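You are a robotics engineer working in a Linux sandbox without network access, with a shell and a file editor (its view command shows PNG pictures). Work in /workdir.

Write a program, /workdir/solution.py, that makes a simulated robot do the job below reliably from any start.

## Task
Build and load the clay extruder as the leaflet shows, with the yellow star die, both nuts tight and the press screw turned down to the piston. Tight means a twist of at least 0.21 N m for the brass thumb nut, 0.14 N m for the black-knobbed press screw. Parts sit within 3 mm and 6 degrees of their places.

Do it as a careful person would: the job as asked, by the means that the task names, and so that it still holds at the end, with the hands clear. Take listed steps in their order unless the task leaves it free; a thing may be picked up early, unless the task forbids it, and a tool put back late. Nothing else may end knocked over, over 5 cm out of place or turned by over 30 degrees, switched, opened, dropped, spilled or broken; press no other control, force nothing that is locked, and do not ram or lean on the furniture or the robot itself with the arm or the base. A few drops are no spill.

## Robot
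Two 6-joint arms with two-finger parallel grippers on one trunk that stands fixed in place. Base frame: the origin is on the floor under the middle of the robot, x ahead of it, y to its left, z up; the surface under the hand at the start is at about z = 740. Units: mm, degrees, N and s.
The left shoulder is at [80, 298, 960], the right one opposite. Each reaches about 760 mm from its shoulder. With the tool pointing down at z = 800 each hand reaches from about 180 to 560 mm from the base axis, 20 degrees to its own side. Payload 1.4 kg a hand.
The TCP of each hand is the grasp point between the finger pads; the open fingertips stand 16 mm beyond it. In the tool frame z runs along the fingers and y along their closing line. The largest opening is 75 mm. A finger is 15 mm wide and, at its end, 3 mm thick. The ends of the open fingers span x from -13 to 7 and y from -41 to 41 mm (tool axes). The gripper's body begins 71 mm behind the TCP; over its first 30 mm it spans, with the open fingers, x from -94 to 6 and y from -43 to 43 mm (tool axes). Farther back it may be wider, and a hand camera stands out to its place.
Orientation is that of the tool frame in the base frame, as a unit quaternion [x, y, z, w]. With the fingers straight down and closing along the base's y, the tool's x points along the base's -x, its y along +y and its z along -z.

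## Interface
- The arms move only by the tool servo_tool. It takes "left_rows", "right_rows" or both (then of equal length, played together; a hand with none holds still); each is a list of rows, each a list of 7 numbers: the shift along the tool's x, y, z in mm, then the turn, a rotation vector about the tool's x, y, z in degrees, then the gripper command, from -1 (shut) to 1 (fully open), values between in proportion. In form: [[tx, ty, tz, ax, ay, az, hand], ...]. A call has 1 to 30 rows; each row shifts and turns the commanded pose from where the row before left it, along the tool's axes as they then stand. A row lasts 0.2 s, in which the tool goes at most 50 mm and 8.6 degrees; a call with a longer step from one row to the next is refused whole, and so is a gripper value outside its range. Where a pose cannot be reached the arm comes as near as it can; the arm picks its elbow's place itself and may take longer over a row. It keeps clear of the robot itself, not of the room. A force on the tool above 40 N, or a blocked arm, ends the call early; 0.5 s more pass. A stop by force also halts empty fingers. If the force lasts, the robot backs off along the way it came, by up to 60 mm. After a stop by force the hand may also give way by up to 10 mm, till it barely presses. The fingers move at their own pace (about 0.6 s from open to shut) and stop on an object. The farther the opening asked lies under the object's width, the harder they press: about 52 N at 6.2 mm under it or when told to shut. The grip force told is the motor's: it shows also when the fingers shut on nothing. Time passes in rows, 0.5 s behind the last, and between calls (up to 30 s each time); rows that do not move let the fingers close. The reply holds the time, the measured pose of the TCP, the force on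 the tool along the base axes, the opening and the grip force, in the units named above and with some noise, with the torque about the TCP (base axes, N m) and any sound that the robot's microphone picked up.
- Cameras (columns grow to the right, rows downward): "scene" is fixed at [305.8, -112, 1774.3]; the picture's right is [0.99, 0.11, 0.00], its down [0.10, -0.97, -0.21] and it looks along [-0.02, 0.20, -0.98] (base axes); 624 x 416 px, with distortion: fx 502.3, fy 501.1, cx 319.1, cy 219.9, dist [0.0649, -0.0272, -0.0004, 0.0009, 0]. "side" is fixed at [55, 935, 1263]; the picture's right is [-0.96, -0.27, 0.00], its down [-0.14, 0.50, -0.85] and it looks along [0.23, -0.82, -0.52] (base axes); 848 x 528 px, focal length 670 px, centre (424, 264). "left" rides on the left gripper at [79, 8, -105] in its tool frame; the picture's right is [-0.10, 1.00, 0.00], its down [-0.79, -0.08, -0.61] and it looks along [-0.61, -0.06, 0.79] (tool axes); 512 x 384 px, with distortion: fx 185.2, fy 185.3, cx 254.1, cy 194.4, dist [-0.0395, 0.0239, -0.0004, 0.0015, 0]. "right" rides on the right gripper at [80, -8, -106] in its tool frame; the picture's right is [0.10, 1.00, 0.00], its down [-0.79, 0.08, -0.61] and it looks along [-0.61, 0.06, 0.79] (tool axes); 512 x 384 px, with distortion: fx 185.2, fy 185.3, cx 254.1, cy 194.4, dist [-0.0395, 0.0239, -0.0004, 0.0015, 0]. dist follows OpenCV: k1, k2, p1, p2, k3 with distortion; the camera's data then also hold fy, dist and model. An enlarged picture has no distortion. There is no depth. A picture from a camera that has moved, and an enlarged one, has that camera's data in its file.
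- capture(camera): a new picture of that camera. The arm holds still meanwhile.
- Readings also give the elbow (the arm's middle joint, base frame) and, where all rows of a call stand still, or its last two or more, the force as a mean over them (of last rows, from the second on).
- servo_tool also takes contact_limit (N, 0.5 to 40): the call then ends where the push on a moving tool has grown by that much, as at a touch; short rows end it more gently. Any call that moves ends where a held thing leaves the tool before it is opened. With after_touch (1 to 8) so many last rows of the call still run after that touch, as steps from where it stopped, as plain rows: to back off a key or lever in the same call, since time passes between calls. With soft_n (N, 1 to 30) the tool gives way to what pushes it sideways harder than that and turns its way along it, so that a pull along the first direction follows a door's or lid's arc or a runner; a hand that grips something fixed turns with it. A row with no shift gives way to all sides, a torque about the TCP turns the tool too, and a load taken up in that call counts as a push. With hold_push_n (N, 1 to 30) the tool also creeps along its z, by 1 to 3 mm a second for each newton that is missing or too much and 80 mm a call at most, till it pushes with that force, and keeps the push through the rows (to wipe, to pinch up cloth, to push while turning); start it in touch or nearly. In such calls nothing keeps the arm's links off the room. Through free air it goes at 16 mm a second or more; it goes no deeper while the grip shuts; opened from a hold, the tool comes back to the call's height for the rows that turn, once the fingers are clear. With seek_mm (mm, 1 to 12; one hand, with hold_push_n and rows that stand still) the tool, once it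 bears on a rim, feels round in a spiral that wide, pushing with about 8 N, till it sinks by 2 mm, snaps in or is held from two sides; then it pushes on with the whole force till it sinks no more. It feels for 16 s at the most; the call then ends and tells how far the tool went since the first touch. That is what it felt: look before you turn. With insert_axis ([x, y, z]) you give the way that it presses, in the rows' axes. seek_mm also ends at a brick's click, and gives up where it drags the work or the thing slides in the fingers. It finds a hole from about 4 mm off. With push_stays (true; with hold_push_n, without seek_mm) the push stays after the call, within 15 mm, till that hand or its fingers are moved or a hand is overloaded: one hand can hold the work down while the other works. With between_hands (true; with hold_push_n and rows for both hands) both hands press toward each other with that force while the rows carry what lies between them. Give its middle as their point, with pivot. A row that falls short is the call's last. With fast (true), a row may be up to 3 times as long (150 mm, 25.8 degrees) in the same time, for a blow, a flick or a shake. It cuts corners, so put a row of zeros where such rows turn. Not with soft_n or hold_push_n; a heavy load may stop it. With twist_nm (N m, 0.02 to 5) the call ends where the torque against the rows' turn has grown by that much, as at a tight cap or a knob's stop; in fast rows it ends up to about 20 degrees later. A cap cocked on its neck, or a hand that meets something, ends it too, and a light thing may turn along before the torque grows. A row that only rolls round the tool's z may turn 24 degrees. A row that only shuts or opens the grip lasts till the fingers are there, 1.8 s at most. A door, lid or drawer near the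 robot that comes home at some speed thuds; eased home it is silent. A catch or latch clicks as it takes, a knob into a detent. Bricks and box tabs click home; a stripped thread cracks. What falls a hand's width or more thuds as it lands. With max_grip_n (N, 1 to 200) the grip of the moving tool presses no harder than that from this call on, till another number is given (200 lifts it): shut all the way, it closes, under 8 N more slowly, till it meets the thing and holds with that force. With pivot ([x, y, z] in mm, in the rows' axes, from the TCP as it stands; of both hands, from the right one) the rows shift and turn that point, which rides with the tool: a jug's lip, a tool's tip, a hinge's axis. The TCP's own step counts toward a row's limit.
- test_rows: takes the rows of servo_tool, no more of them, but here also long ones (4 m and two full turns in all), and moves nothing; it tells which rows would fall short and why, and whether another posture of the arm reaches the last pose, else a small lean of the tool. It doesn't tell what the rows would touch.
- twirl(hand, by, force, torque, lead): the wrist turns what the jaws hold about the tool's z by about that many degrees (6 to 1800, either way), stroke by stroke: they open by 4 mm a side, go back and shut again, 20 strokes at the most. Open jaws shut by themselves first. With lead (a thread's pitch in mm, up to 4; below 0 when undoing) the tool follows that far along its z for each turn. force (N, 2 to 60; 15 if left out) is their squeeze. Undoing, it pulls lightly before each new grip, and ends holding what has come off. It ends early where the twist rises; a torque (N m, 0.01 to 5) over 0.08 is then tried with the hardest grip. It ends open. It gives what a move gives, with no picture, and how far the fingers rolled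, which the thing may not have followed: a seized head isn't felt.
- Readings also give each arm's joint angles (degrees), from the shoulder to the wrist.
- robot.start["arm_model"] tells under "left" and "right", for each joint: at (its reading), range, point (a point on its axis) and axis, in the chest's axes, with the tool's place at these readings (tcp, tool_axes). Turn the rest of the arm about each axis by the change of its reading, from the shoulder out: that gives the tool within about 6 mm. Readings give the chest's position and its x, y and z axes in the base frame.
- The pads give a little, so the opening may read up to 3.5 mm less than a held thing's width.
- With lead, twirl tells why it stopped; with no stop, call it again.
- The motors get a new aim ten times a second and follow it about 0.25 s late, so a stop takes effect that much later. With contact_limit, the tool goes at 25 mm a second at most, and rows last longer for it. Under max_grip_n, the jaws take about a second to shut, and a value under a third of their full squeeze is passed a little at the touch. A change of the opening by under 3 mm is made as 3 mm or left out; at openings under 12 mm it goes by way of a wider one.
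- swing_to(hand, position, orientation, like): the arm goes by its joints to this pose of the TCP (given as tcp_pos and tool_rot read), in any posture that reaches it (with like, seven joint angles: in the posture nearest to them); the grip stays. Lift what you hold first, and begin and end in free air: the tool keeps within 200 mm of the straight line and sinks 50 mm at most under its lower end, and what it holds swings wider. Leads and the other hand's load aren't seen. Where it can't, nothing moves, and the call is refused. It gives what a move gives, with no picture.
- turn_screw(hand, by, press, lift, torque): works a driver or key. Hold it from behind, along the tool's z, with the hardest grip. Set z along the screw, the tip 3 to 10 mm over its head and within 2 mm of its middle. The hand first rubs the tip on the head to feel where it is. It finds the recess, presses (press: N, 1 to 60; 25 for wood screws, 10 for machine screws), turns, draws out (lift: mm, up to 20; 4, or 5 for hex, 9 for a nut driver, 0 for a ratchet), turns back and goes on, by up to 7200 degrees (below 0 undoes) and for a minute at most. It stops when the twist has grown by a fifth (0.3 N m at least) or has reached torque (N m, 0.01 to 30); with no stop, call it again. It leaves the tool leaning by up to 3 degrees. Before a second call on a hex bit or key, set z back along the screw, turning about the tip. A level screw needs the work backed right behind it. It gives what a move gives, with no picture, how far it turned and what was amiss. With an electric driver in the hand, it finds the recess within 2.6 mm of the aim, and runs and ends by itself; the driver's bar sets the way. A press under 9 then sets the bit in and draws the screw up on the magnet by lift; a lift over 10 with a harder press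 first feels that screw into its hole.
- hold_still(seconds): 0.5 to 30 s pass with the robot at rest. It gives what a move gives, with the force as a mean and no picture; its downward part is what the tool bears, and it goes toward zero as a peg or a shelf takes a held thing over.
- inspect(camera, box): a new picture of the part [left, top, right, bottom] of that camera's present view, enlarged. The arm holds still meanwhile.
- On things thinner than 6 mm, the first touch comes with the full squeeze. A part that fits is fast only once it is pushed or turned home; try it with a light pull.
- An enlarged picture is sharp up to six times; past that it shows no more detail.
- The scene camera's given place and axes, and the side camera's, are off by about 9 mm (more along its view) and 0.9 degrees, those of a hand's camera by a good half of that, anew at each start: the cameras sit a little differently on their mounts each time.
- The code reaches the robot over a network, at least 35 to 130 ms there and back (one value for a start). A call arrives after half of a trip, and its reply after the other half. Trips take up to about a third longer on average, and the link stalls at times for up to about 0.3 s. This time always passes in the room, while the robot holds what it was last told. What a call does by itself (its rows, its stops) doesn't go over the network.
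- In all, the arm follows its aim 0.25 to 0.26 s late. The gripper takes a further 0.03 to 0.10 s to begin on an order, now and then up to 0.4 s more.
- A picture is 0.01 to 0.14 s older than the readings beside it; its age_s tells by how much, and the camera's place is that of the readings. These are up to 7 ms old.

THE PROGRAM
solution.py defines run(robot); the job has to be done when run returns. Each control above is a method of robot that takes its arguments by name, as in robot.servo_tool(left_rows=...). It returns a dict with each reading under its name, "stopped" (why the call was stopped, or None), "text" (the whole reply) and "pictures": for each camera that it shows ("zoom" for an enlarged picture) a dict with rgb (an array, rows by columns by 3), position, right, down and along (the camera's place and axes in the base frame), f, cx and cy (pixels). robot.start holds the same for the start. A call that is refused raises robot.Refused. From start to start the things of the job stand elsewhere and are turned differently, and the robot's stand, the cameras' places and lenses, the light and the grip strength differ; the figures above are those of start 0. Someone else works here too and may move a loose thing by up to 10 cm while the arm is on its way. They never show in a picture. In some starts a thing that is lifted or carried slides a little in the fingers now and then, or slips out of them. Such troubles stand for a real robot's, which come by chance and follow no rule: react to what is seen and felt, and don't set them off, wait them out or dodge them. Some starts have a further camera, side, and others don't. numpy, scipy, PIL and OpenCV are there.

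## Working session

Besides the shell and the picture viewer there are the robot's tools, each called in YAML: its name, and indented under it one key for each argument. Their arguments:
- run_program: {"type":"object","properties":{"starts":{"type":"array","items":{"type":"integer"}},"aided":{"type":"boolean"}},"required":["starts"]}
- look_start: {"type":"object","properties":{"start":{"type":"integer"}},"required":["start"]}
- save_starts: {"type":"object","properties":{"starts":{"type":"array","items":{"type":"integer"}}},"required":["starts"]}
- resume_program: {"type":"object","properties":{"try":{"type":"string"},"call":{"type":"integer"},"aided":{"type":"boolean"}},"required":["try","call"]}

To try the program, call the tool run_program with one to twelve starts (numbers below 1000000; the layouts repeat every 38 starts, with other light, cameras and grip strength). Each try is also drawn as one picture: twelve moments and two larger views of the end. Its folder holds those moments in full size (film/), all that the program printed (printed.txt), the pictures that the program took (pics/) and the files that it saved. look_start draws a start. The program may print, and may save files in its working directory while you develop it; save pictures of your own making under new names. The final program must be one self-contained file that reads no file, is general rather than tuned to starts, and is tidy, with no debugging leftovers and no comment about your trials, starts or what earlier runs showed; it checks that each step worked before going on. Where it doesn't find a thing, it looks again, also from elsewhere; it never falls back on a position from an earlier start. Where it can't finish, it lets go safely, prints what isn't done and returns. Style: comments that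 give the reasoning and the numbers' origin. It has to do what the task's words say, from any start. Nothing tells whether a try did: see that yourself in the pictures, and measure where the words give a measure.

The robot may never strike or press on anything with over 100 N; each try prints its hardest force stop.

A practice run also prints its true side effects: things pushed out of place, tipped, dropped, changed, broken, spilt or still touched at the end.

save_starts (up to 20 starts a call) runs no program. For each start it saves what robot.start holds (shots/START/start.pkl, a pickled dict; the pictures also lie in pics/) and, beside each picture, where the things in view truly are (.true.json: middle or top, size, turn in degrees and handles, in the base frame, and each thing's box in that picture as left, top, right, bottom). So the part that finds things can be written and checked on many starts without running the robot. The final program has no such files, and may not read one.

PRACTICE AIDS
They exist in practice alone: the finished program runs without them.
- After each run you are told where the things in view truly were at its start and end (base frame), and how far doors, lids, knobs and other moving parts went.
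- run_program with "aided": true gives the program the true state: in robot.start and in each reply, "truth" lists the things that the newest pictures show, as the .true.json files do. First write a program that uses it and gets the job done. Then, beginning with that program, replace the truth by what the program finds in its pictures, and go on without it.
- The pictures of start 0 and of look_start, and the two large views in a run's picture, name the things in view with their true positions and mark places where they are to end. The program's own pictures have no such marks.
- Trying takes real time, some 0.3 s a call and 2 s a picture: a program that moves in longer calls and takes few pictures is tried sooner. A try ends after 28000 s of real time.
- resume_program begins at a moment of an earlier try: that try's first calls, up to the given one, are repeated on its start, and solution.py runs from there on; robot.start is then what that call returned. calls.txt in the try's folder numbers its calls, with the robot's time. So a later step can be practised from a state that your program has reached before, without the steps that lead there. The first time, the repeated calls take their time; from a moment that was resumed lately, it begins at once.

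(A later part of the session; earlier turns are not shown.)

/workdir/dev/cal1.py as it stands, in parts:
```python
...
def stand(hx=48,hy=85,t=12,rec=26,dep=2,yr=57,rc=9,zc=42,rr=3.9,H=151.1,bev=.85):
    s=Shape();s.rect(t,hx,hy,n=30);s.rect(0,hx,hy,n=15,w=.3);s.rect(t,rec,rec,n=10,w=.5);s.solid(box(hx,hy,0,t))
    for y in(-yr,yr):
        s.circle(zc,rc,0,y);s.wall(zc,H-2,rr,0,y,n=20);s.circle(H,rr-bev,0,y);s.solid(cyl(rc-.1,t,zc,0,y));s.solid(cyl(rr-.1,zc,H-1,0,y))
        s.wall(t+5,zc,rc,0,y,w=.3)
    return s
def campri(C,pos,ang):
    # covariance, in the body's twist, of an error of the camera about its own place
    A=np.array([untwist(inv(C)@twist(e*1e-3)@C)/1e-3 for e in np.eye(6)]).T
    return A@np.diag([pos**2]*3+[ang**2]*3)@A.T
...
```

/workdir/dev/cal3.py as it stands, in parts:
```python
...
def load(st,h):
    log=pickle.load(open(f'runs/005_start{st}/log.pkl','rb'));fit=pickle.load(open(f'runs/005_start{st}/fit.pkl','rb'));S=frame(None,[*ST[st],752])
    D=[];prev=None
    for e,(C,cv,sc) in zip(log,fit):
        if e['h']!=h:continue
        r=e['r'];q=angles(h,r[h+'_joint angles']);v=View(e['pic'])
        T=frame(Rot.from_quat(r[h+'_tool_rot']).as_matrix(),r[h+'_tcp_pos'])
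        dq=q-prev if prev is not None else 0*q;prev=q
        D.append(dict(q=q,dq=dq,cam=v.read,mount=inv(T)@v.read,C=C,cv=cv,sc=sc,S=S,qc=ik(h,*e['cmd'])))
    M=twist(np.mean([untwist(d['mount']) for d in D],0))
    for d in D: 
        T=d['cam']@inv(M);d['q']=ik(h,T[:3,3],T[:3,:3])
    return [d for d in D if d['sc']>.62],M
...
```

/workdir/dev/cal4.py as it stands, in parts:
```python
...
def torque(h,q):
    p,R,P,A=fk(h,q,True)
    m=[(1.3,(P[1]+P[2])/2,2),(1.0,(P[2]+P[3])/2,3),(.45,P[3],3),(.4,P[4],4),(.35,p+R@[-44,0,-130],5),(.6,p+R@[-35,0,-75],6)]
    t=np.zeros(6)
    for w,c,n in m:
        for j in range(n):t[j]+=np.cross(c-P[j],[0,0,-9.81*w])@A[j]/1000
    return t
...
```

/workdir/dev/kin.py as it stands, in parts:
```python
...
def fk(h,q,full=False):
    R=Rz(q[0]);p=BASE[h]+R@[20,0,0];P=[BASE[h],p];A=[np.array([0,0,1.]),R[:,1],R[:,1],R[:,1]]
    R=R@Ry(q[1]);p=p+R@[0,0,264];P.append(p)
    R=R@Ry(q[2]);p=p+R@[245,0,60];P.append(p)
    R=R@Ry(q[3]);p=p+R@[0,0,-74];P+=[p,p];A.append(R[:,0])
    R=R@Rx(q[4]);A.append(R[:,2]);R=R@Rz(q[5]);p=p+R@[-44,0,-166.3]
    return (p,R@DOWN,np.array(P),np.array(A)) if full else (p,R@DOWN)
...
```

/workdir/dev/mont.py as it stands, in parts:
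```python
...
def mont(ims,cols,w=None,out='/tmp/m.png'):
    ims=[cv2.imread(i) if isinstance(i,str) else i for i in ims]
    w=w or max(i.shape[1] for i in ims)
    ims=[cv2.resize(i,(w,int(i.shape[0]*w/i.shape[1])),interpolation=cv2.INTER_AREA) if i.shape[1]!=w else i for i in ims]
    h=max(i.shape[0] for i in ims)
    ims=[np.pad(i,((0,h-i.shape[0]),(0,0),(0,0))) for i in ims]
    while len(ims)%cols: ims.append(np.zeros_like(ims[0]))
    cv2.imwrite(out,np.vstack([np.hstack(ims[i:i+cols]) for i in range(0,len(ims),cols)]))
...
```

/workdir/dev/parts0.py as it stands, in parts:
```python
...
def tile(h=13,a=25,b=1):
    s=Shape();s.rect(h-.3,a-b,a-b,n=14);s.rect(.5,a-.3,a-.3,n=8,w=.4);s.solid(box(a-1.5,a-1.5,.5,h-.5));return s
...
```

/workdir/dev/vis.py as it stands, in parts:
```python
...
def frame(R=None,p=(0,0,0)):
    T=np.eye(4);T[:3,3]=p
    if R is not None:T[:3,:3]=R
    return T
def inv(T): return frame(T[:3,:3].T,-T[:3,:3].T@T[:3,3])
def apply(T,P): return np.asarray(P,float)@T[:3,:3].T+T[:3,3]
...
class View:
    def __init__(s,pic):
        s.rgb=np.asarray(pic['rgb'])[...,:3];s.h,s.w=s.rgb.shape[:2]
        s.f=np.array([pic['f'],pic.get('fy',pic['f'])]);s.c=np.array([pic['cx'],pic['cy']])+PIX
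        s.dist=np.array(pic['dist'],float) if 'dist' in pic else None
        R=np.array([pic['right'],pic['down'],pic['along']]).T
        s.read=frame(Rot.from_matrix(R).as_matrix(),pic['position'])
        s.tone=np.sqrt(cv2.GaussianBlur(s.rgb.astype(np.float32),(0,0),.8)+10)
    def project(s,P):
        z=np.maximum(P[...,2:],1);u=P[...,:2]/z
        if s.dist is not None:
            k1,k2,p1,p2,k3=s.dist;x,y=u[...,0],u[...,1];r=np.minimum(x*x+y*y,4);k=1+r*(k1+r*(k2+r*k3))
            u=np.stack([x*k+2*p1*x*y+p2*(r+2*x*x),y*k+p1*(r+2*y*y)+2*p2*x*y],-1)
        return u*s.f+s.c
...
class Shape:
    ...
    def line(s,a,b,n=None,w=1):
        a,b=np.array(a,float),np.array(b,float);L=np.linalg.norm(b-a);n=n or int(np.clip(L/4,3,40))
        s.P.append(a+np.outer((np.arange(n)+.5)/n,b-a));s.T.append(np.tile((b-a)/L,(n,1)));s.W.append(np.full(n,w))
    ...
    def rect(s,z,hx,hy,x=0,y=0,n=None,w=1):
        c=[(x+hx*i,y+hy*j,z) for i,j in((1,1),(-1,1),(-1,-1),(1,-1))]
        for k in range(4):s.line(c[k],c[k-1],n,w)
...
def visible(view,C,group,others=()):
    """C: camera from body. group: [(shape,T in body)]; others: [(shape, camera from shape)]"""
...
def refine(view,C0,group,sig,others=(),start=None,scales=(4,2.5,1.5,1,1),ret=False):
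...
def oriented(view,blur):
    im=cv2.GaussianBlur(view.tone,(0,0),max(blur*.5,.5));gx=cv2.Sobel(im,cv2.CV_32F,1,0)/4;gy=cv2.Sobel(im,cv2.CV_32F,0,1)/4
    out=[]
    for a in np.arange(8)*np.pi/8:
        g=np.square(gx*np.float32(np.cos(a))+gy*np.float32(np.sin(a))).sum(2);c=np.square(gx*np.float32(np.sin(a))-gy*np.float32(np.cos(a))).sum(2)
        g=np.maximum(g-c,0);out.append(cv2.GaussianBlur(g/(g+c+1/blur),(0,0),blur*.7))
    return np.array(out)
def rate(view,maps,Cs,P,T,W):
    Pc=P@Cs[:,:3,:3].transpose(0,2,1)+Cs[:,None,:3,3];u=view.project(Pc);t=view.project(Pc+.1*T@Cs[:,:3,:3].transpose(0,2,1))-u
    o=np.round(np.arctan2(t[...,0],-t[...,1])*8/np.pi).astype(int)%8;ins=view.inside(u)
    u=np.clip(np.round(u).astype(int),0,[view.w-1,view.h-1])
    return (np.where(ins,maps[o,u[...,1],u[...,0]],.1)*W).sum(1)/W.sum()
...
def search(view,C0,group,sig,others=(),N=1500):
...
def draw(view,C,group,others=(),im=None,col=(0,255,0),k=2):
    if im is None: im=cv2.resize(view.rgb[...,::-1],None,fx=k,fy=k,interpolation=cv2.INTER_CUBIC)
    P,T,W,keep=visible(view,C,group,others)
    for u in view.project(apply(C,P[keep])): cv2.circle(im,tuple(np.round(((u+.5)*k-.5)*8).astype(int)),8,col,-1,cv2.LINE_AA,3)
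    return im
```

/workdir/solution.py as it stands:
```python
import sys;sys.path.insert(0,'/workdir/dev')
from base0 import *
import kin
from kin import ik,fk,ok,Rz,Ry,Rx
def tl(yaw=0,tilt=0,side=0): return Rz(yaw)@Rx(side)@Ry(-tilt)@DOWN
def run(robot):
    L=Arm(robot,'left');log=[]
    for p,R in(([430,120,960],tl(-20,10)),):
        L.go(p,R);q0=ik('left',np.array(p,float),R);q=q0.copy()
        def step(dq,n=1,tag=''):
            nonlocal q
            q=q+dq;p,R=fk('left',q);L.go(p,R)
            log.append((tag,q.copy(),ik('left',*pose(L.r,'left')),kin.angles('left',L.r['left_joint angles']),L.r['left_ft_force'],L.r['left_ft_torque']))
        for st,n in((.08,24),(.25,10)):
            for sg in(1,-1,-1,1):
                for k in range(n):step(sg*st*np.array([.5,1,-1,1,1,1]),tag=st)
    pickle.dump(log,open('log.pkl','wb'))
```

View /tmp/m.png

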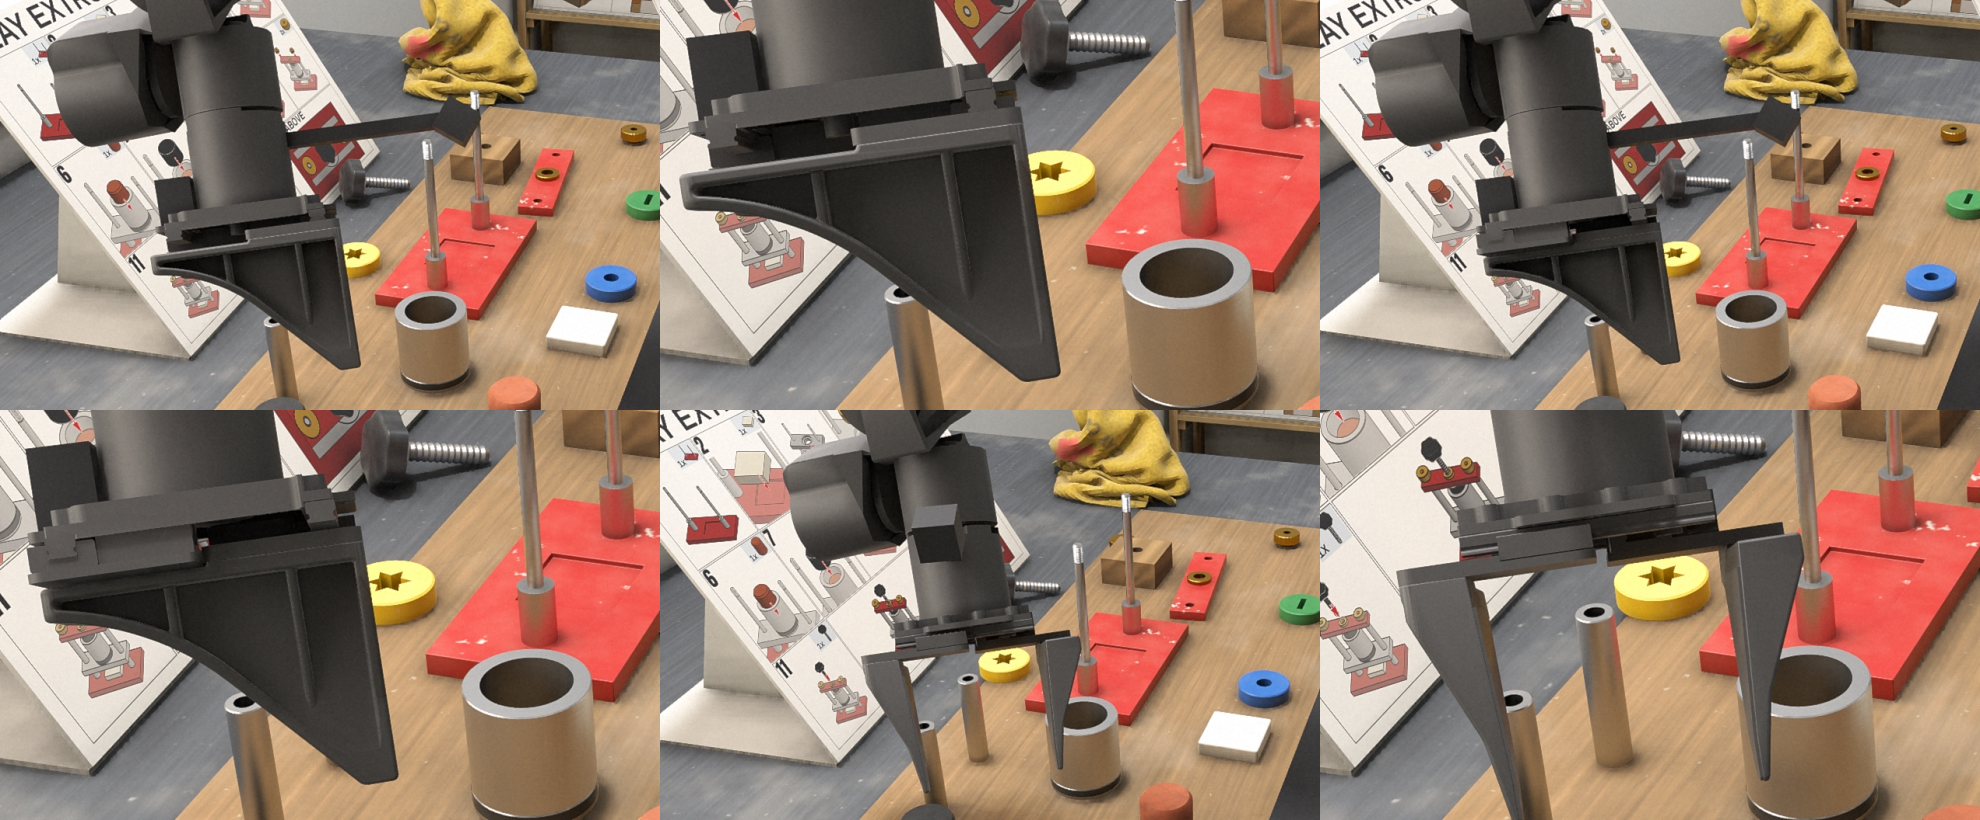

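```bash
cd /workdir && python3 - <<'E'
import cv2,numpy as np
def grid(f,k):
    im=cv2.resize(cv2.imread(f),None,fx=k,fy=k,interpolation=cv2.INTER_CUBIC)
    im=(255*(im/255.)**.7).astype(np.uint8)
    for x in range(0,int(im.shape[1]/k),50):
        for y in range(0,int(im.shape[0]/k),50):
            cv2.drawMarker(im,(int(x*k),int(y*k)),(0,255,0),0,8)
            if x%100==0 and y%100==0:cv2.putText(im,f'{x},{y}',(int(x*k)+2,int(y*k)+12),0,.4,(0,255,255))
    return im
a=grid('runs/003_start0/pics/000_side.png',1.25);b=grid('runs/003_start0/pics/000_scene.png',660/416)
cv2.imwrite('/tmp/m.png',np.hstack([a,b[:660]]))
E
```

```text
(no output)
```

View /tmp/m.png

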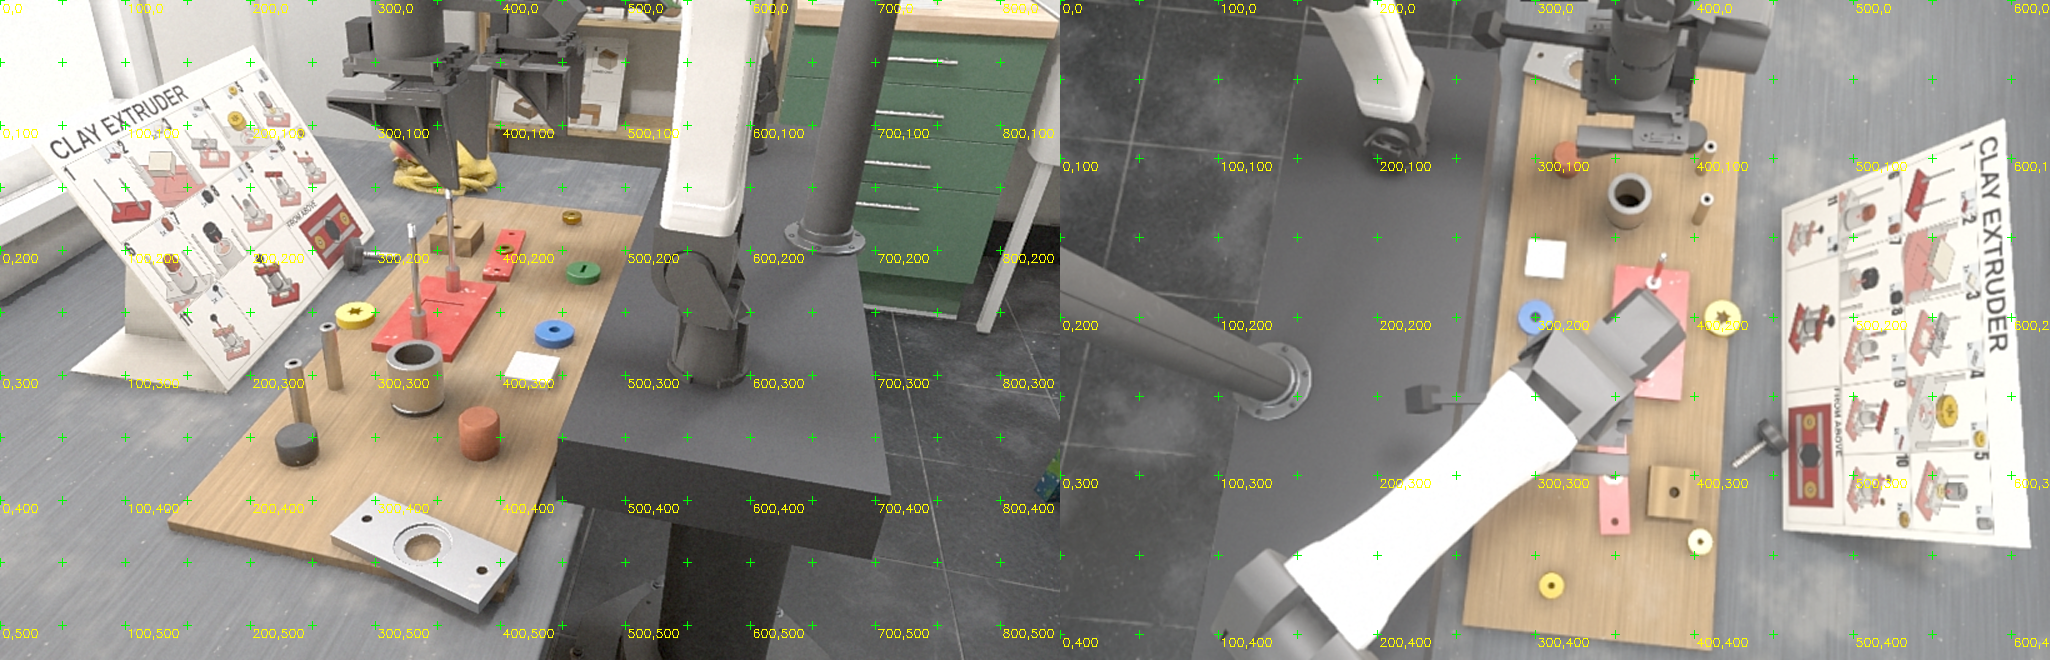

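```bash
cd /workdir && cat > /tmp/t.py <<'E'
import sys;sys.path.insert(0,'/workdir/dev');sys.path.insert(0,'/workdir')
from cal1 import *
from scipy.optimize import least_squares
def board():
    s=Shape();s.rect(0,150,380,-45);return s
def cam(st,name,p):
    v=View(pickle.load(open(f'shots/{st}/start.pkl','rb'))['pictures'][name]);S=frame(None,[*p,752]);g=[(stand(),np.eye(4)),(board(),np.eye(4))];C0=inv(v.read)@S;cov=campri(C0,9,1)
    C,_,sc,_=refine(v,C0,g,cov,start=search(v,C0,g,cov)[0]);return v,C,sc
a=cam(0,'side',(383,120));b=cam(0,'scene',(383,120));print(a[2],b[2])
for n,u,w in(('tl',(26.4,112),(595.6,75)),('tr',(202.4,36),(612,345)),('bl',(183,313.6),(455,132)),('br',(299,186),(456,333)),('pf',(449,350),(275.4,33)),('pb',(713,395),(153,21))):
    s=least_squares(lambda P:np.r_[a[0].project(apply(a[1],P))-u,b[0].project(apply(b[1],P))-w],[0,0,0.]);print(n,s.x,s.x+[383,120,752],s.fun)
    if n=='pf':
        s2=least_squares(lambda z:a[0].project(apply(a[1],np.r_[s.x[:2],z]))-(445,400),[0.]);print(s2.x+752)
L=np.array([[362,205,233],[362,-205,233],[180,-205,-12],[180,205,-12]])
E
python3 /tmp/t.py
```

```text
0.5840422577042348 0.5766151844160198
tl [318.41 193.21 256.81] [ 701.41  313.21 1008.81] [-0.17 -0.08 -0.2   0.14]
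tr [ 338.11 -224.98  253.34] [ 721.11 -104.98 1005.34] [-1.23 -0.41 -0.97  0.49]
bl [168.04 188.04  -8.94] [551.04 308.04 743.06] [-0.15 -0.04 -0.23  0.09]
br [ 187.23 -230.71   -9.96] [ 570.23 -110.71  742.04] [-0.39 -0.07 -0.4   0.13]
pf [-223.1   312.22  108.58] [159.9  432.22 860.58] [-0.84 -0.01 -1.69  0.22]
[795.73]
pb [-464.1   313.54  110.18] [-81.1  433.54 862.18] [-0.76  0.17 -1.69 -0.18]
```

```bash
cd /workdir && cat > /tmp/t.py <<'E'
import sys;sys.path.insert(0,'/workdir/dev');sys.path.insert(0,'/workdir')
from cal1 import *
def board():
    s=Shape();s.rect(0,150,380,-45);return s
def leaf():
    s=Shape();c=[(318.4,193.2,256),(338,-225,254),(187.2,-230.7,-10),(168,188,-9)]
    for k in range(4):s.line(c[k],c[k-1])
    return s
ims=[]
for st in range(1,13):
    S0=pickle.load(open(f'shots/{st}/start.pkl','rb'));v=View(S0['pictures']['scene']);best=[]
    g=[(stand(),np.eye(4)),(board(),np.eye(4))]
    for x in(383,433,483,533):
      for y in(-30,20,70,120,170):
        S=frame(None,[x,y,752]);C0=inv(v.read)@S;P,T,W,keep=visible(v,C0,g)
        best.append((rate(v,oriented(v,6),C0[None],P[keep],T[keep],W[keep])[0],x,y,C0))
    out=[]
    for _,x,y,C0 in sorted(best,key=lambda b:-b[0])[:3]:
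        cov=campri(C0,15,1.5);C,_,sc,_=refine(v,C0,g,cov,start=search(v,C0,g,cov)[0]);out.append((sc,x,y,C))
    sc,x,y,C=max(out,key=lambda b:b[0]);print(st,x,y,round(sc,2),end='; ')
    ims.append(draw(v,C,g+[(leaf(),np.eye(4))],k=1))
mont(ims,4,500)
E
python3 /tmp/t.py
```

```text
1 483 20 0.71; 2 483 120 0.75; 3 433 120 0.67; 4 383 70 0.69; 5 533 70 0.67; 6 483 70 0.69; 7 533 20 0.77; 8 433 70 0.72; 9 433 120 0.58; 10 433 -30 0.73; 11 483 70 0.69; 12 483 70 0.74; 
```

View /tmp/m.png

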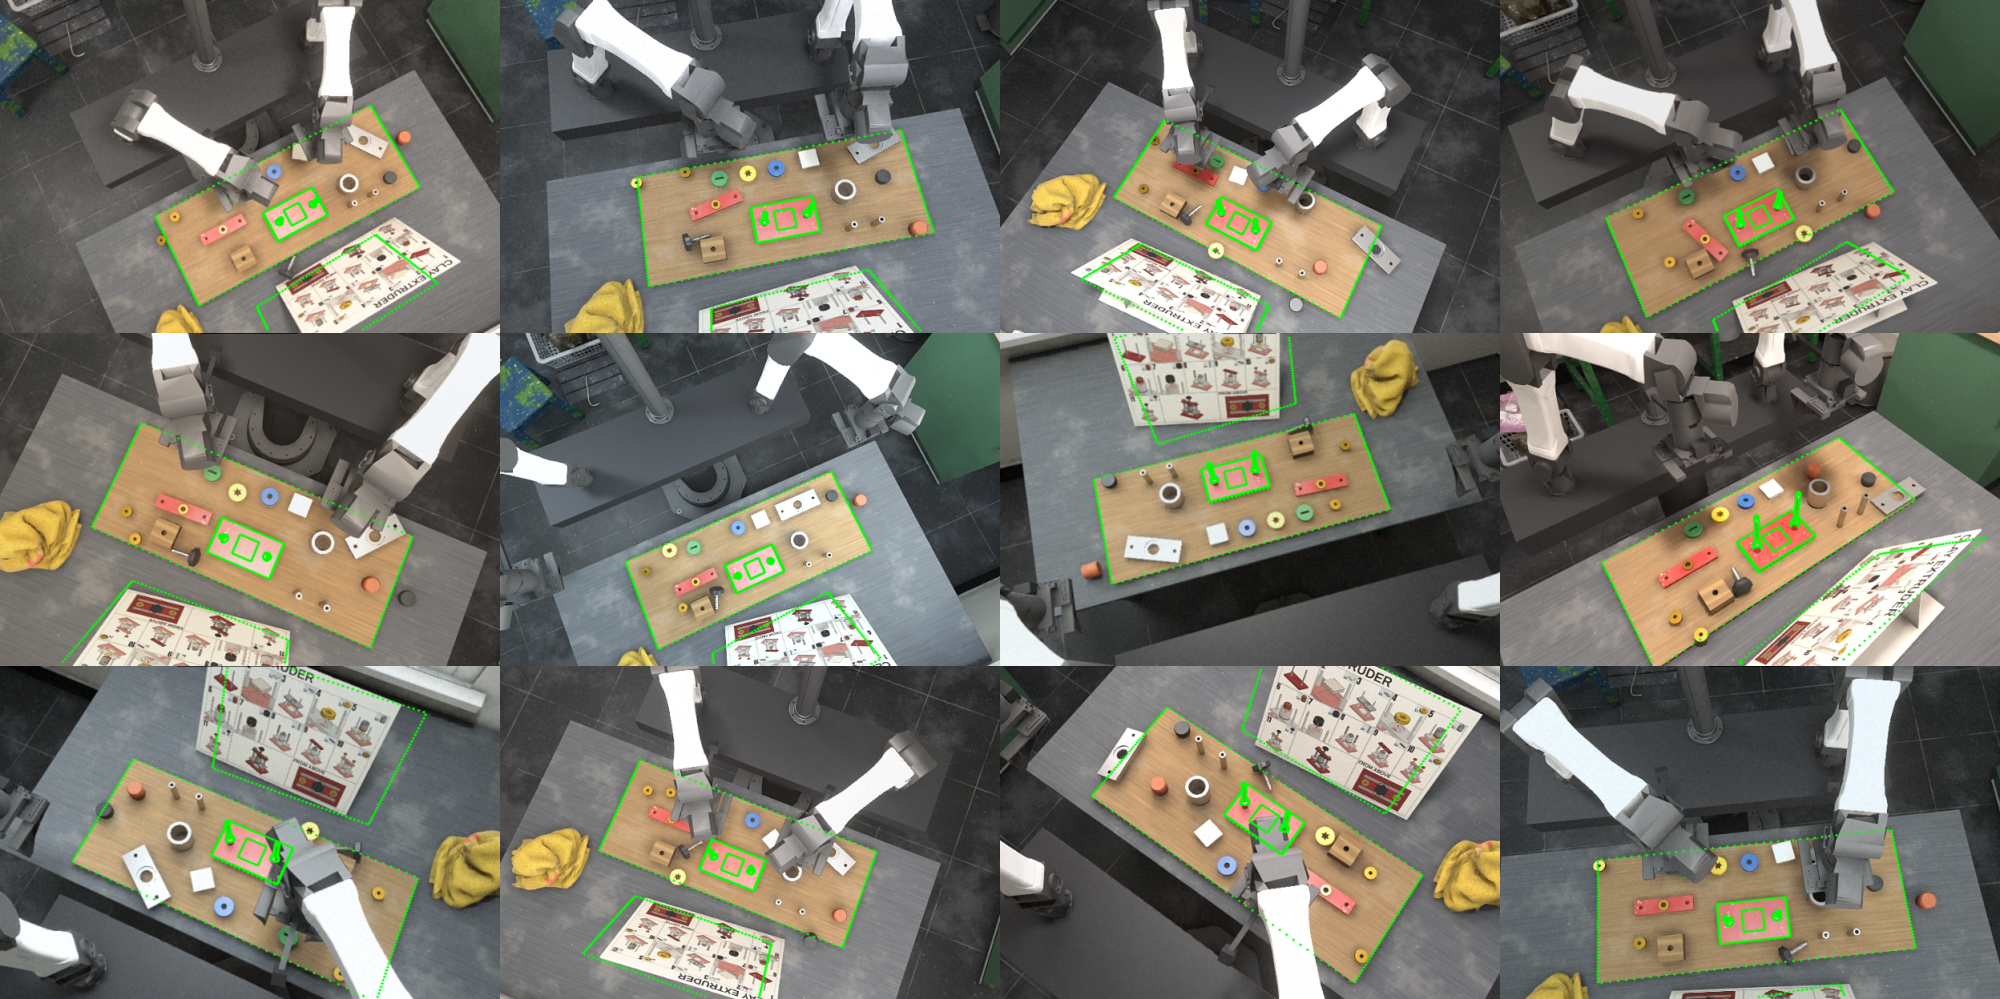

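```bash
mkdir -p /workdir/src && cd /workdir/src && cat > 00_head.py <<'E'
"""Builds and loads the clay extruder in the leaflet's order.

The scene camera finds the parts roughly. Each hand camera is calibrated on the
stand and its board, and then measures each part before it is gripped, in the
fingers and at its seat, by fitting the part's edges to enlarged pictures.

Lengths are in mm, angles in degrees. Poses are 4 x 4 matrices in the stand's
frame unless said otherwise: its origin lies on the board under the middle of
the stand, z points up and y along the line of the two rods.
"""
from collections import namedtuple
from functools import cached_property, lru_cache

import cv2
import numpy as np
from scipy.spatial.transform import Rotation

E
cat > 10_poses.py <<'E'

# ---------------------------------------------------------------------- poses

def pose(axes=np.eye(3), at=(0, 0, 0)):
    T = np.eye(4)
    T[:3, :3], T[:3, 3] = axes, at
    return T


def shift(x=0, y=0, z=0):
    return pose(at=(x, y, z))


def turn(i, j, degrees):
    """The turn that takes axis i toward axis j."""
    T = np.eye(4)
    T[i, i] = T[j, j] = np.cos(np.radians(degrees))
    T[j, i] = np.sin(np.radians(degrees))
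    T[i, j] = -T[j, i]
    return T


def Rx(degrees):
    return turn(1, 2, degrees)


def Ry(degrees):
    return turn(2, 0, degrees)


def Rz(degrees):
    return turn(0, 1, degrees)


def inv(T):
    return pose(T[:3, :3].T, -T[:3, :3].T @ T[:3, 3])


def apply(T, points):
    return np.asarray(points, float) @ T[:3, :3].T + T[:3, 3]


def twist(x):
    """The pose, or stack of poses, for a shift and a rotation vector."""
    x = np.asarray(x, float)
    T = np.zeros(x.shape[:-1] + (4, 4))
    T[..., :3, :3] = Rotation.from_rotvec(x[..., 3:], degrees=True).as_matrix()
    T[..., :3, 3], T[..., 3, 3] = x[..., :3], 1
    return T


def untwist(T):
    return np.r_[T[:3, 3], Rotation.from_matrix(T[:3, :3]).as_rotvec(degrees=True)]


def adjoint(T):
    """Carries a small twist from T's own frame into its parent's frame."""
    A = np.zeros((6, 6))
    A[:3, :3] = A[3:, 3:] = T[:3, :3]
    A[:3, 3:] = np.radians(np.cross(np.eye(3), T[:3, 3])) @ T[:3, :3]
    return A


def carried(cov, T):
    return adjoint(T) @ cov @ adjoint(T).T


def spread(*sigmas):
    """The covariance of a twist: six sigmas, or one each for shift and turn."""
    return np.diag(np.square(np.repeat(sigmas, 6 // len(sigmas)), dtype=float))


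def norm(v):
    return np.linalg.norm(v, axis=-1)


def lean(T):
    """How far T's z axis is from pointing straight up."""
    return np.degrees(np.arccos(np.clip(T[2, 2], -1, 1)))


def heading(T):
    return np.degrees(np.arctan2(T[1, 0] - T[0, 1], T[0, 0] + T[1, 1]))

E
cat > 20_shapes.py <<'E'

# --------------------------------------------------------------------- shapes

class Box:
    def __init__(self, half_x, half_y, bottom, top, x=0, y=0):
        self.low = np.array([x - half_x, y - half_y, bottom], float)
        self.high = np.array([x + half_x, y + half_y, top], float)

    def span(self, start, way):
        """How far along each ray the solid begins and ends."""
        a, b = (self.low - start) / way, (self.high - start) / way
        return np.minimum(a, b).max(1), np.maximum(a, b).min(1)

    def distance(self, points):
        d = np.maximum(self.low - points, points - self.high)
        return norm(np.maximum(d, 0)) + np.minimum(d.max(1), 0)


class Cylinder(Box):
    def __init__(self, radius, bottom, top, x=0, y=0):
        super().__init__(radius, radius, bottom, top, x, y)
        self.radius, self.axis = radius, np.array([x, y], float)

    def span(self, start, way):
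        off, flat = start[:, :2] - self.axis, way[:, :2]
        a, b = (flat ** 2).sum(1), (off * flat).sum(1)
        root = np.sqrt(np.maximum(b * b - a * ((off ** 2).sum(1) - self.radius ** 2), 0))
        low, high = ((z[2] - start[:, 2]) / way[:, 2] for z in (self.low, self.high))
        return (np.maximum((-b - root) / a, np.minimum(low, high)),
                np.minimum((-b + root) / a, np.maximum(low, high)))

    def distance(self, points):
        out = np.hypot(*(points[:, :2] - self.axis).T) - self.radius
        up = np.maximum(self.low[2] - points[:, 2], points[:, 2] - self.high[2])
        return np.hypot(np.maximum(out, 0), np.maximum(up, 0)) + np.minimum(np.maximum(out, up), 0)


class Shape:
    """Solids, which block the view and the hand, and the edges that a picture shows.

    An edge point is a row of place, direction and weight; the weight is lower
    for edges that shadows and reflections often spoil.
    """

    def __init__(self, *solids, holes=()):
        self.solids, self.holes = solids, holes
        self.fixed, self.walls = np.zeros((0, 7)), []
        self.low = np.min([s.low for s in solids], 0)
        self.high = np.max([s.high for s in solids], 0)
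        self.corners = np.array(np.meshgrid(*zip(self.low, self.high))).reshape(3, 8).T
        self.middle, self.reach = (self.low + self.high) / 2, norm(self.high - self.low) / 2

    def curve(self, points, ways, weight=1):
        rows = np.c_[points, ways / norm(ways)[:, None], np.full(len(points), weight)]
        self.fixed = np.vstack([self.fixed, rows])
        return self

    def line(self, a, b, weight=1):
        way = np.subtract(b, a)
        n = int(np.clip(norm(way) / 4, 3, 30))
        return self.curve(a + np.outer((np.arange(n) + .5) / n, way), np.tile(way, (n, 1)), weight)

    def rectangle(self, half_x, half_y, z, x=0, y=0, weight=1):
        ends = [(x + half_x * i, y + half_y * j, z) for i, j in ((1, 1), (-1, 1), (-1, -1), (1, -1))]
        for k in range(4):
            self.line(ends[k], ends[k - 1], weight)
        return self

    def circle(self, radius, z, x=0, y=0, weight=1):
        a = np.linspace(0, 2 * np.pi, 48 if radius > 12 else 24, endpoint=False)
        points = np.c_[x + radius * np.cos(a), y + radius * np.sin(a), z + 0 * a]
        return self.curve(points, np.c_[-np.sin(a), np.cos(a), 0 * a], weight)

    def wall(self, radius, bottom, top, x=0, y=0, weight=1):
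        """A round wall, whose two outlines depend on where it is seen from."""
        n = int(np.clip((top - bottom) / 3, 3, 20))
        self.walls.append((x, y, radius, bottom + (top - bottom) * (np.arange(n) + .5) / n, weight))
        return self

    def edges(self, eye):
        rows = [self.fixed]
        for x, y, radius, heights, weight in self.walls:
            toward = np.arctan2(eye[1] - y, eye[0] - x)
            aside = np.arccos(min(radius / (np.hypot(eye[0] - x, eye[1] - y) + 1e-9), 1))
            for a in (toward + aside, toward - aside) if aside > .5 else ():
                row = [x + radius * np.cos(a), y + radius * np.sin(a), 0, 0, 0, 1, weight]
                rows.append(row + np.outer(heights, np.eye(7)[2]))
        return np.vstack(rows)

    def hides(self, points, eye):
        """Which points lie behind more than a graze of the solids."""
        length = norm(eye - points)
        way = (eye - points) / length[:, None] + 1e-9
        inside = np.zeros(len(points))
        for solid in self.solids:
            a, b = solid.span(points, way)
            a, b = np.maximum(a, 0), np.minimum(b, length)
            inside += np.maximum(b - a, 0)
            for hole in self.holes:
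                c, d = hole.span(points, way)
                inside -= np.maximum(np.minimum(d, b) - np.maximum(c, a), 0)
        return inside > 1.5

    def distance(self, points):
        return np.min([solid.distance(points) for solid in self.solids], 0)

    @cached_property
    def skin(self):
        """Points all over the outside, to test it against other things."""
        points = [self.fixed[:, :3]]
        for x, y, radius, heights, _ in self.walls:
            a, z = (g.ravel() for g in np.meshgrid(np.arange(12) * np.pi / 6, heights[::2]))
            points.append(np.c_[x + radius * np.cos(a), y + radius * np.sin(a), z])
        return np.vstack(points)


class Thing:
    """A shape at a place."""

    def __init__(self, shape, place=np.eye(4)):
        self.shape, self.place = shape, place

    @property
    def middle(self):
        return apply(self.place, self.shape.middle)

    def distance(self, points):
        return self.shape.distance(apply(inv(self.place), points))


# All sizes below were measured by fitting these models to enlarged pictures.
TABLE = -12                     # the board is 12 thick
BOARD = Box(150, 380, TABLE, 0, x=-45)
BLOCK = Box(30, 30, 0, 30, x=45, y=-200)
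RODS, ROD_TOP = (57, -57), 151.1


def bench_shape():
    """The board with the stand and the wooden block, which are fixed on it."""
    posts = [Cylinder(r, z0, z1, y=y) for y in RODS for r, z0, z1 in ((8.9, 12, 42), (3.8, 42, 151))]
    s = Shape(Box(48, 85, 0, 12), BLOCK, *posts)
    s.rectangle(48, 85, 12).rectangle(48, 85, 0, weight=.3).rectangle(26, 26, 12, weight=.5)
    for y in RODS:
        s.circle(9, 42, y=y).wall(9, 17, 42, y=y, weight=.3)
        s.wall(3.9, 42, 137, y=y).wall(3.9, 137, 149, y=y).circle(3.05, ROD_TOP, y=y, weight=.5)
    s.rectangle(150, 380, 0, x=-45, weight=.7)
    return s.rectangle(30, 30, 30, 45, -200, weight=.5).circle(6.45, 30, 45, -200)


def tile_shape():
    s = Shape(Box(24.5, 24.5, .3, 12.6))
    return s.rectangle(24.9, 24.9, 12.7).rectangle(24.9, 24.9, .3, weight=.5)


def holder_shape():
    s = Shape(Box(72, 29, 0, 12), holes=(Cylinder(23.7, 8, 12), Cylinder(15, 0, 8)))
    s.rectangle(72, 29, 12).rectangle(72, 29, 0, weight=.4)
    s.circle(23.7, 12).circle(23.7, 8, weight=.4).circle(15, 8).circle(15, 0, weight=.4)
    for x in RODS:
        s.circle(4.7, 12, x).circle(4.7, 0, x)
    return s


def puck_shape(radius, height, inset, rise):
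    """A cylinder whose rims are chamfered by inset and rise."""
    s = Shape(Cylinder(radius, rise, height - rise), Cylinder(radius - inset, 0, rise),
              Cylinder(radius - inset, height - rise, height))
    for face, rim in ((0, rise), (height, height - rise)):
        s.circle(radius - inset, face, weight=.7).circle(radius, rim, weight=.7)
    return s.wall(radius, rise, height - rise)


def die_shape():
    return Shape(Cylinder(23, 0, 13)).circle(23, 13).circle(23, 0, weight=.7).wall(23, 0, 13)


def barrel_shape():
    s = Shape(Cylinder(27.5, 0, 60), holes=(Cylinder(20, 9, 60), Cylinder(23.7, 0, 9)))
    s.circle(27.5, 60).circle(20, 60).wall(27.5, 9, 60).circle(27.8, 8.1).circle(27.8, 2.1)
    return s.circle(27.5, 0, weight=.4).circle(23.7, 0)


def spacer_shape():
    s = Shape(Cylinder(7.8, 0, 74)).wall(7.8, 0, 74)
    return s.circle(7.8, 74).circle(4.3, 74).circle(7.8, 0).circle(4.3, 0)


def yoke_shape():
    s = Shape(Box(72, 18, 0, 10), Cylinder(12.7, 10, 15))
    s.rectangle(72, 18, 10).rectangle(72, 18, 0, weight=.4)
    s.circle(12.7, 15).circle(12.7, 10, weight=.5).circle(6.3, 15).circle(6.3, 0)
    for x in RODS:
        s.circle(4.55, 10, x).circle(4.55, 0, x)
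    return s


def nut_shape():
    s = Shape(Cylinder(14.5, 5, 15), Cylinder(9.5, 0, 5)).wall(14.5, 5, 15)
    s.circle(14.5, 15).circle(14.5, 5, weight=.6).circle(4.25, 15)
    return s.circle(9.5, 0, weight=.5).circle(4.25, 0)


def screw_shape():
    s = Shape(Cylinder(19, 59, 72), Cylinder(5.5, 0, 59)).wall(6, 3, 59).circle(4.5, 0)
    a = np.linspace(0, 2 * np.pi, 72, endpoint=False)
    for z, inset in ((72, 1), (59, 0)):
        r = 22 - inset - 1.45 * (1 - np.cos(6 * a))
        rim = np.c_[r * np.cos(a), r * np.sin(a), z + 0 * a]
        s.curve(rim, np.roll(rim, -1, 0) - np.roll(rim, 1, 0))
    return s


BENCH = Thing(bench_shape())
GROUND = Thing(Shape(BOARD, Box(900, 900, TABLE - 50, TABLE)))
# The leaflet is an A3 card that leans back by 30 degrees; its origin is the middle of its foot.
LEAFLET = Shape(Box(152, 210, -6, 0, x=152)).rectangle(152, 210, 0, x=152)
LEAFLET_LEAN = Ry(-60.3)
# The slab that the arms stand on, in the robot's base frame.
PLATFORM = Shape(Box(121, 435, 790, 862, x=40))

E
cat > 30_vision.py <<'E'

# --------------------------------------------------------------- edge fitting

Fit = namedtuple("Fit", "pose cov score count")


class View:
    """One picture and its lens."""

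    def __init__(self, picture):
        self.rgb = np.ascontiguousarray(np.asarray(picture["rgb"])[..., :3])
        self.size = np.array(self.rgb.shape[1::-1])
        self.f = float(picture["f"])
        self.centre = np.array([picture["cx"], picture["cy"]]) - .5   # pixel middles are whole here
        # The root evens out the contrast between dark and bright regions.
        self.tone = np.sqrt(cv2.GaussianBlur(self.rgb.astype(np.float32), (0, 0), .8) + 10)
        self.maps = {}

    def project(self, points):
        return points[..., :2] / np.maximum(points[..., 2:], 1) * self.f + self.centre

    def shows(self, pixels):
        return ((pixels > 2) & (pixels < self.size - 3)).all(-1)

    def sample(self, image, pixels):
        flat = pixels.reshape(len(pixels), -1, 2).astype(np.float32)
        values = cv2.remap(image, flat, None, cv2.INTER_LINEAR, borderMode=cv2.BORDER_REPLICATE)
        return values.reshape(*pixels.shape[:-1], -1)

    def edge_maps(self, blur):
        """For eight directions, how clear an edge runs near each pixel (0 to 1)."""
        if blur not in self.maps:
            image = cv2.GaussianBlur(self.tone, (0, 0), blur / 2)
            gx, gy = (cv2.Sobel(image, cv2.CV_32F, *d) / 4 for d in ((1, 0), (0, 1)))
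            xx, xy, yy = (cv2.transform(g, np.ones((1, 3))) for g in (gx * gx, gx * gy, gy * gy))
            maps = []
            for a in np.arange(8) * np.pi / 4:
                excess = (xx - yy) * float(np.cos(a)) + xy * float(2 * np.sin(a))
                clear = np.maximum(excess, 0)
                clear /= clear + (xx + yy - excess) / 2 + 1 / blur
                maps.append(cv2.GaussianBlur(clear, (0, 0), blur * .7))
            self.maps[blur] = np.array(maps)
        return self.maps[blur]

    def rate(self, poses, edges, blur):
        """How well the edges meet those of the picture, for each of many poses."""
        axes = poses[:, :3, :3].transpose(0, 2, 1)
        points = edges[:, :3] @ axes + poses[:, None, :3, 3]
        pixels = self.project(points)
        ways = self.project(points + .1 * edges[:, 3:6] @ axes) - pixels
        across = np.round(np.arctan2(ways[..., 0], -ways[..., 1]) * 8 / np.pi).astype(int) % 8
        at = np.clip(np.round(pixels).astype(int), 0, self.size - 1)
        values = np.where(self.shows(pixels), self.edge_maps(blur)[across, at[..., 1], at[..., 0]], .1)
        return values @ edges[:, 6] / edges[:, 6].sum()

    def steps(self, T, edges, reach):
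        """The steps of colour across each edge point: their offsets (px), how clear
        they are, and how the point's own offset changes with a twist of T."""
        points, ways = apply(T, edges[:, :3]), edges[:, 3:6] @ T[:3, :3].T
        pixels = self.project(points)
        along = self.project(points + .1 * ways) - pixels
        along /= norm(along)[:, None] + 1e-12
        across = np.c_[-along[:, 1], along[:, 0]]
        offsets = np.arange(-reach - 1., reach + 2)
        grid = (pixels[:, None, None] + offsets[:, None, None] * across[:, None, None]
                + np.array([-1.5, 0, 1.5])[:, None] * along[:, None, None])
        colours = self.sample(self.tone, grid).mean(2)
        slope = norm(colours[:, 2:] - colours[:, :-2])
        before, here, after = slope[:, :-2], slope[:, 1:-1], slope[:, 2:]
        peak = (here >= before) & (here > after)
        between = peak * (before - after) / np.minimum(2 * (before - 2 * here + after), -1e-6)
        depth = points[:, 2:]
        pull = self.f / depth * np.c_[across, -(across * points[:, :2] / depth).sum(1)] @ T[:3, :3]
        jacobian = np.c_[pull, np.radians(np.cross(edges[:, :3], pull))]
        return offsets[2:-2] + between, peak * here ** 2 / (here ** 2 + 1), jacobian


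class Sight:
    """Pictures from one place of a camera, and the things that may stand in the way.

    Poses of shapes are in the camera's frame in visible, search and fit.
    """

    def __init__(self, views, camera, doubt, hiders):
        self.views, self.camera, self.doubt, self.hiders = views, camera, doubt, hiders

    def visible(self, shape, T, but=None):
        edges = shape.edges(inv(T)[:3, 3])
        points = apply(T, edges[:, :3])
        keep = (points[:, 2] > 20) & np.any([v.shows(v.project(points)) for v in self.views], 0)
        world = inv(self.camera)
        others = [(h.shape, world @ h.place) for h in self.hiders if h is not but]
        for other, at in [(shape, T)] + others:
            rays = points[keep] / norm(points[keep])[:, None]
            if (norm(np.cross(rays, apply(at, other.middle))) < other.reach).any():
                local = inv(at)
                keep[keep] = ~other.hides(apply(local, points[keep]), local[:3, 3])
        return edges[keep]

    def search(self, shape, guess, cov, but=None, tries=1500):
        """The best of many random poses about the guess, narrowed down in rounds."""
        view, random = self.views[0], np.random.default_rng(0)
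        edges = self.visible(shape, guess, but)
        edges = random.permutation(edges[view.shows(view.project(apply(guess, edges[:, :3])))])[:140]
        if len(edges) < 8:
            return guess
        root = np.linalg.cholesky(cov)
        draws = np.vstack([np.zeros(6), random.normal(size=(tries, 6))])
        for blur, scatter in ((5, .3), (3, .15), (2, .07), (2, 0)):
            merit = view.rate(guess @ twist(draws @ root.T), edges, blur) - .002 * norm(draws) ** 2
            best = draws[np.argsort(-merit)[:30]]
            draws = np.repeat(best, tries // 60, 0)
            draws = np.vstack([best, draws + scatter * random.normal(size=draws.shape)])
        return guess @ twist(root @ best[0])

    def fit(self, shape, guess, cov, start=None, but=None, widths=(4, 2.5, 1.5, 1, 1)):
        """Draws the shape's edges onto the nearest steps of colour, ever more choosily.

        The score is the share of the edge points that end on a clear step.
        """
        T, prior = guess if start is None else start, np.linalg.inv(cov)
        for width in widths:
            edges = self.visible(shape, T, but)
            shown = [edges[v.shows(v.project(apply(T, edges[:, :3])))] for v in self.views]
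            weight = np.vstack(shown)[:, 6]
            if len(weight) < 8:
                return Fit(guess, cov, 0, 0)
            found = [v.steps(T, e, int(3 * width + 2)) for v, e in zip(self.views, shown) if len(e)]
            offsets, clear, jacobian = (np.vstack(part) for part in zip(*found))
            gone, step = untwist(inv(guess) @ T), np.zeros(6)
            for _ in range(4):
                miss = offsets - (jacobian @ step)[:, None]
                share = clear * np.exp(-.5 * (miss / width) ** 2)
                total = share.sum(1)
                trust = weight * total / (total + .25) / (2 * width) ** 2
                information = jacobian.T @ (jacobian * trust[:, None]) + prior
                pull = jacobian.T @ (trust * (share * miss).sum(1) / (total + 1e-9))
                step += np.linalg.solve(information, pull - prior @ (gone + step))
            T = T @ twist(step)
        return Fit(T, np.linalg.inv(information), weight @ share.max(1) / weight.sum(), len(weight))

    def find(self, shape, guess, cov, but=None, wide=False):
        """Fits a shape in the stand's frame; cov is the doubt about the guess in its own axes."""
        guess = inv(self.camera) @ guess
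        cov = cov + carried(self.doubt, inv(guess))
        starts = [guess, self.search(shape, guess, cov, but)] if wide else [guess]
        best = max((self.fit(shape, guess, cov, s, but) for s in starts), key=lambda f: f.score)
        return best._replace(pose=self.camera @ best.pose)

    def find_camera(self, wide=False):
        """Fits the bench, which never moves, and so tells where the camera truly is."""
        found = self.find(BENCH.shape, np.eye(4), spread(.01, .001), BENCH, wide)
        camera = inv(found.pose) @ self.camera
        return found._replace(pose=camera, cov=carried(found.cov, inv(camera)))


def camera_place(picture):
    """Where the robot believes the camera to be, in its base frame."""
    axes = np.array([picture["right"], picture["down"], picture["along"]], float).T
    return pose(Rotation.from_matrix(axes).as_matrix(), picture["position"])


def zoom(robot, name, points=None, margin=1.15):
    """A picture without distortion of these points (camera's frame), or of the whole view."""
    lens = robot.start["pictures"][name]
    size = np.array(np.shape(lens["rgb"])[1::-1])
    low, high = np.zeros(2), size
    if points is not None:
        pixels = points[:, :2] / np.maximum(points[:, 2:], 20) * lens["f"] + [lens["cx"], lens["cy"]]
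        low, high = np.clip(pixels.min(0), 0, size), np.clip(pixels.max(0), 0, size)
        half = size / 2 * np.clip(margin * ((high - low) / size).max(), 1 / 6, 1)
        middle = np.clip((low + high) / 2, half, size - half)
        low, high = middle - half, middle + half
    box = [int(round(v)) for v in (*low, *high)]
    return View(robot.inspect(camera=name, box=box)["pictures"]["zoom"])

E
cat > 40_arm.py <<'E'

# ------------------------------------------------------------------- the arms

# The links' lengths and the joints' ranges are those of robot.start["arm_model"].
SHOULDERS = {"left": shift(60, 300, 960), "right": shift(60, -300, 960)}
UPPER, FORE, WRIST, HAND = 264, (245, 0, 60), 74, (-44, 0, -166.3)
LOWEST = np.array([-140, -88, -66, -178, -88, -118.])   # the elbow is straight at -76
HIGHEST = np.array([140, 118, 85, -2, 88, 118.])
DOWN = Ry(180)


def links(q):
    """The frames of the six joints and of the tool, from the shoulder's frame."""
    frames = [Rz(q[0])]
    for step in (shift(20) @ Ry(q[1]), shift(z=UPPER) @ Ry(q[2]), shift(*FORE) @ Ry(q[3]),
                 shift(z=-WRIST) @ Rx(q[4]), Rz(q[5]), shift(*HAND) @ DOWN):
        frames.append(frames[-1] @ step)
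    return np.array(frames)


def joint_axes(frames):
    return frames[np.arange(6), :3, [2, 1, 1, 1, 0, 2]]


def jacobian_at(frames, T):
    """The twist of T, in its own axes, for a degree of each joint."""
    axes = joint_axes(frames)
    sweep = np.radians(np.cross(axes, T[:3, 3] - frames[:6, :3, 3]))
    return np.c_[sweep @ T[:3, :3], axes @ T[:3, :3]].T


def joints_for(T):
    """The joint angles for a tool pose or a stack of them; not a number beyond reach."""
    axes = T[..., :3, :3] @ DOWN[:3, :3]
    wrist = T[..., :3, 3] - axes @ HAND
    swing = np.arctan2(wrist[..., 1], wrist[..., 0])
    c, s = np.cos(swing)[..., None], np.sin(swing)[..., None]
    out, side = c * axes[..., 0, :] + s * axes[..., 1, :], c * axes[..., 1, :] - s * axes[..., 0, :]
    pitch = np.arctan2(out[..., 2], axes[..., 2, 2])
    x = norm(wrist[..., :2]) - 20 + WRIST * np.sin(pitch)
    z = wrist[..., 2] + WRIST * np.cos(pitch)
    fore = norm(FORE)
    cosine = (x * x + z * z - UPPER ** 2 - fore ** 2) / (2 * UPPER * fore)
    bend = np.arccos(np.where(abs(cosine) < 1, cosine, np.nan))
    shoulder = np.arctan2(x, z) - np.arctan2(fore * np.sin(bend), UPPER + fore * cosine)
    elbow = bend - np.arctan2(FORE[0], FORE[2])
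    return np.degrees(np.stack([swing, shoulder, elbow, pitch - shoulder - elbow,
                                -np.arcsin(np.clip(side[..., 2], -1, 1)),
                                np.arctan2(side[..., 0], side[..., 1])], -1))


def room(q):
    """How far the joints are from the nearest end of their ranges; negative beyond reach."""
    return np.nan_to_num(np.minimum(q - LOWEST, HIGHEST - q).min(-1), nan=-99)


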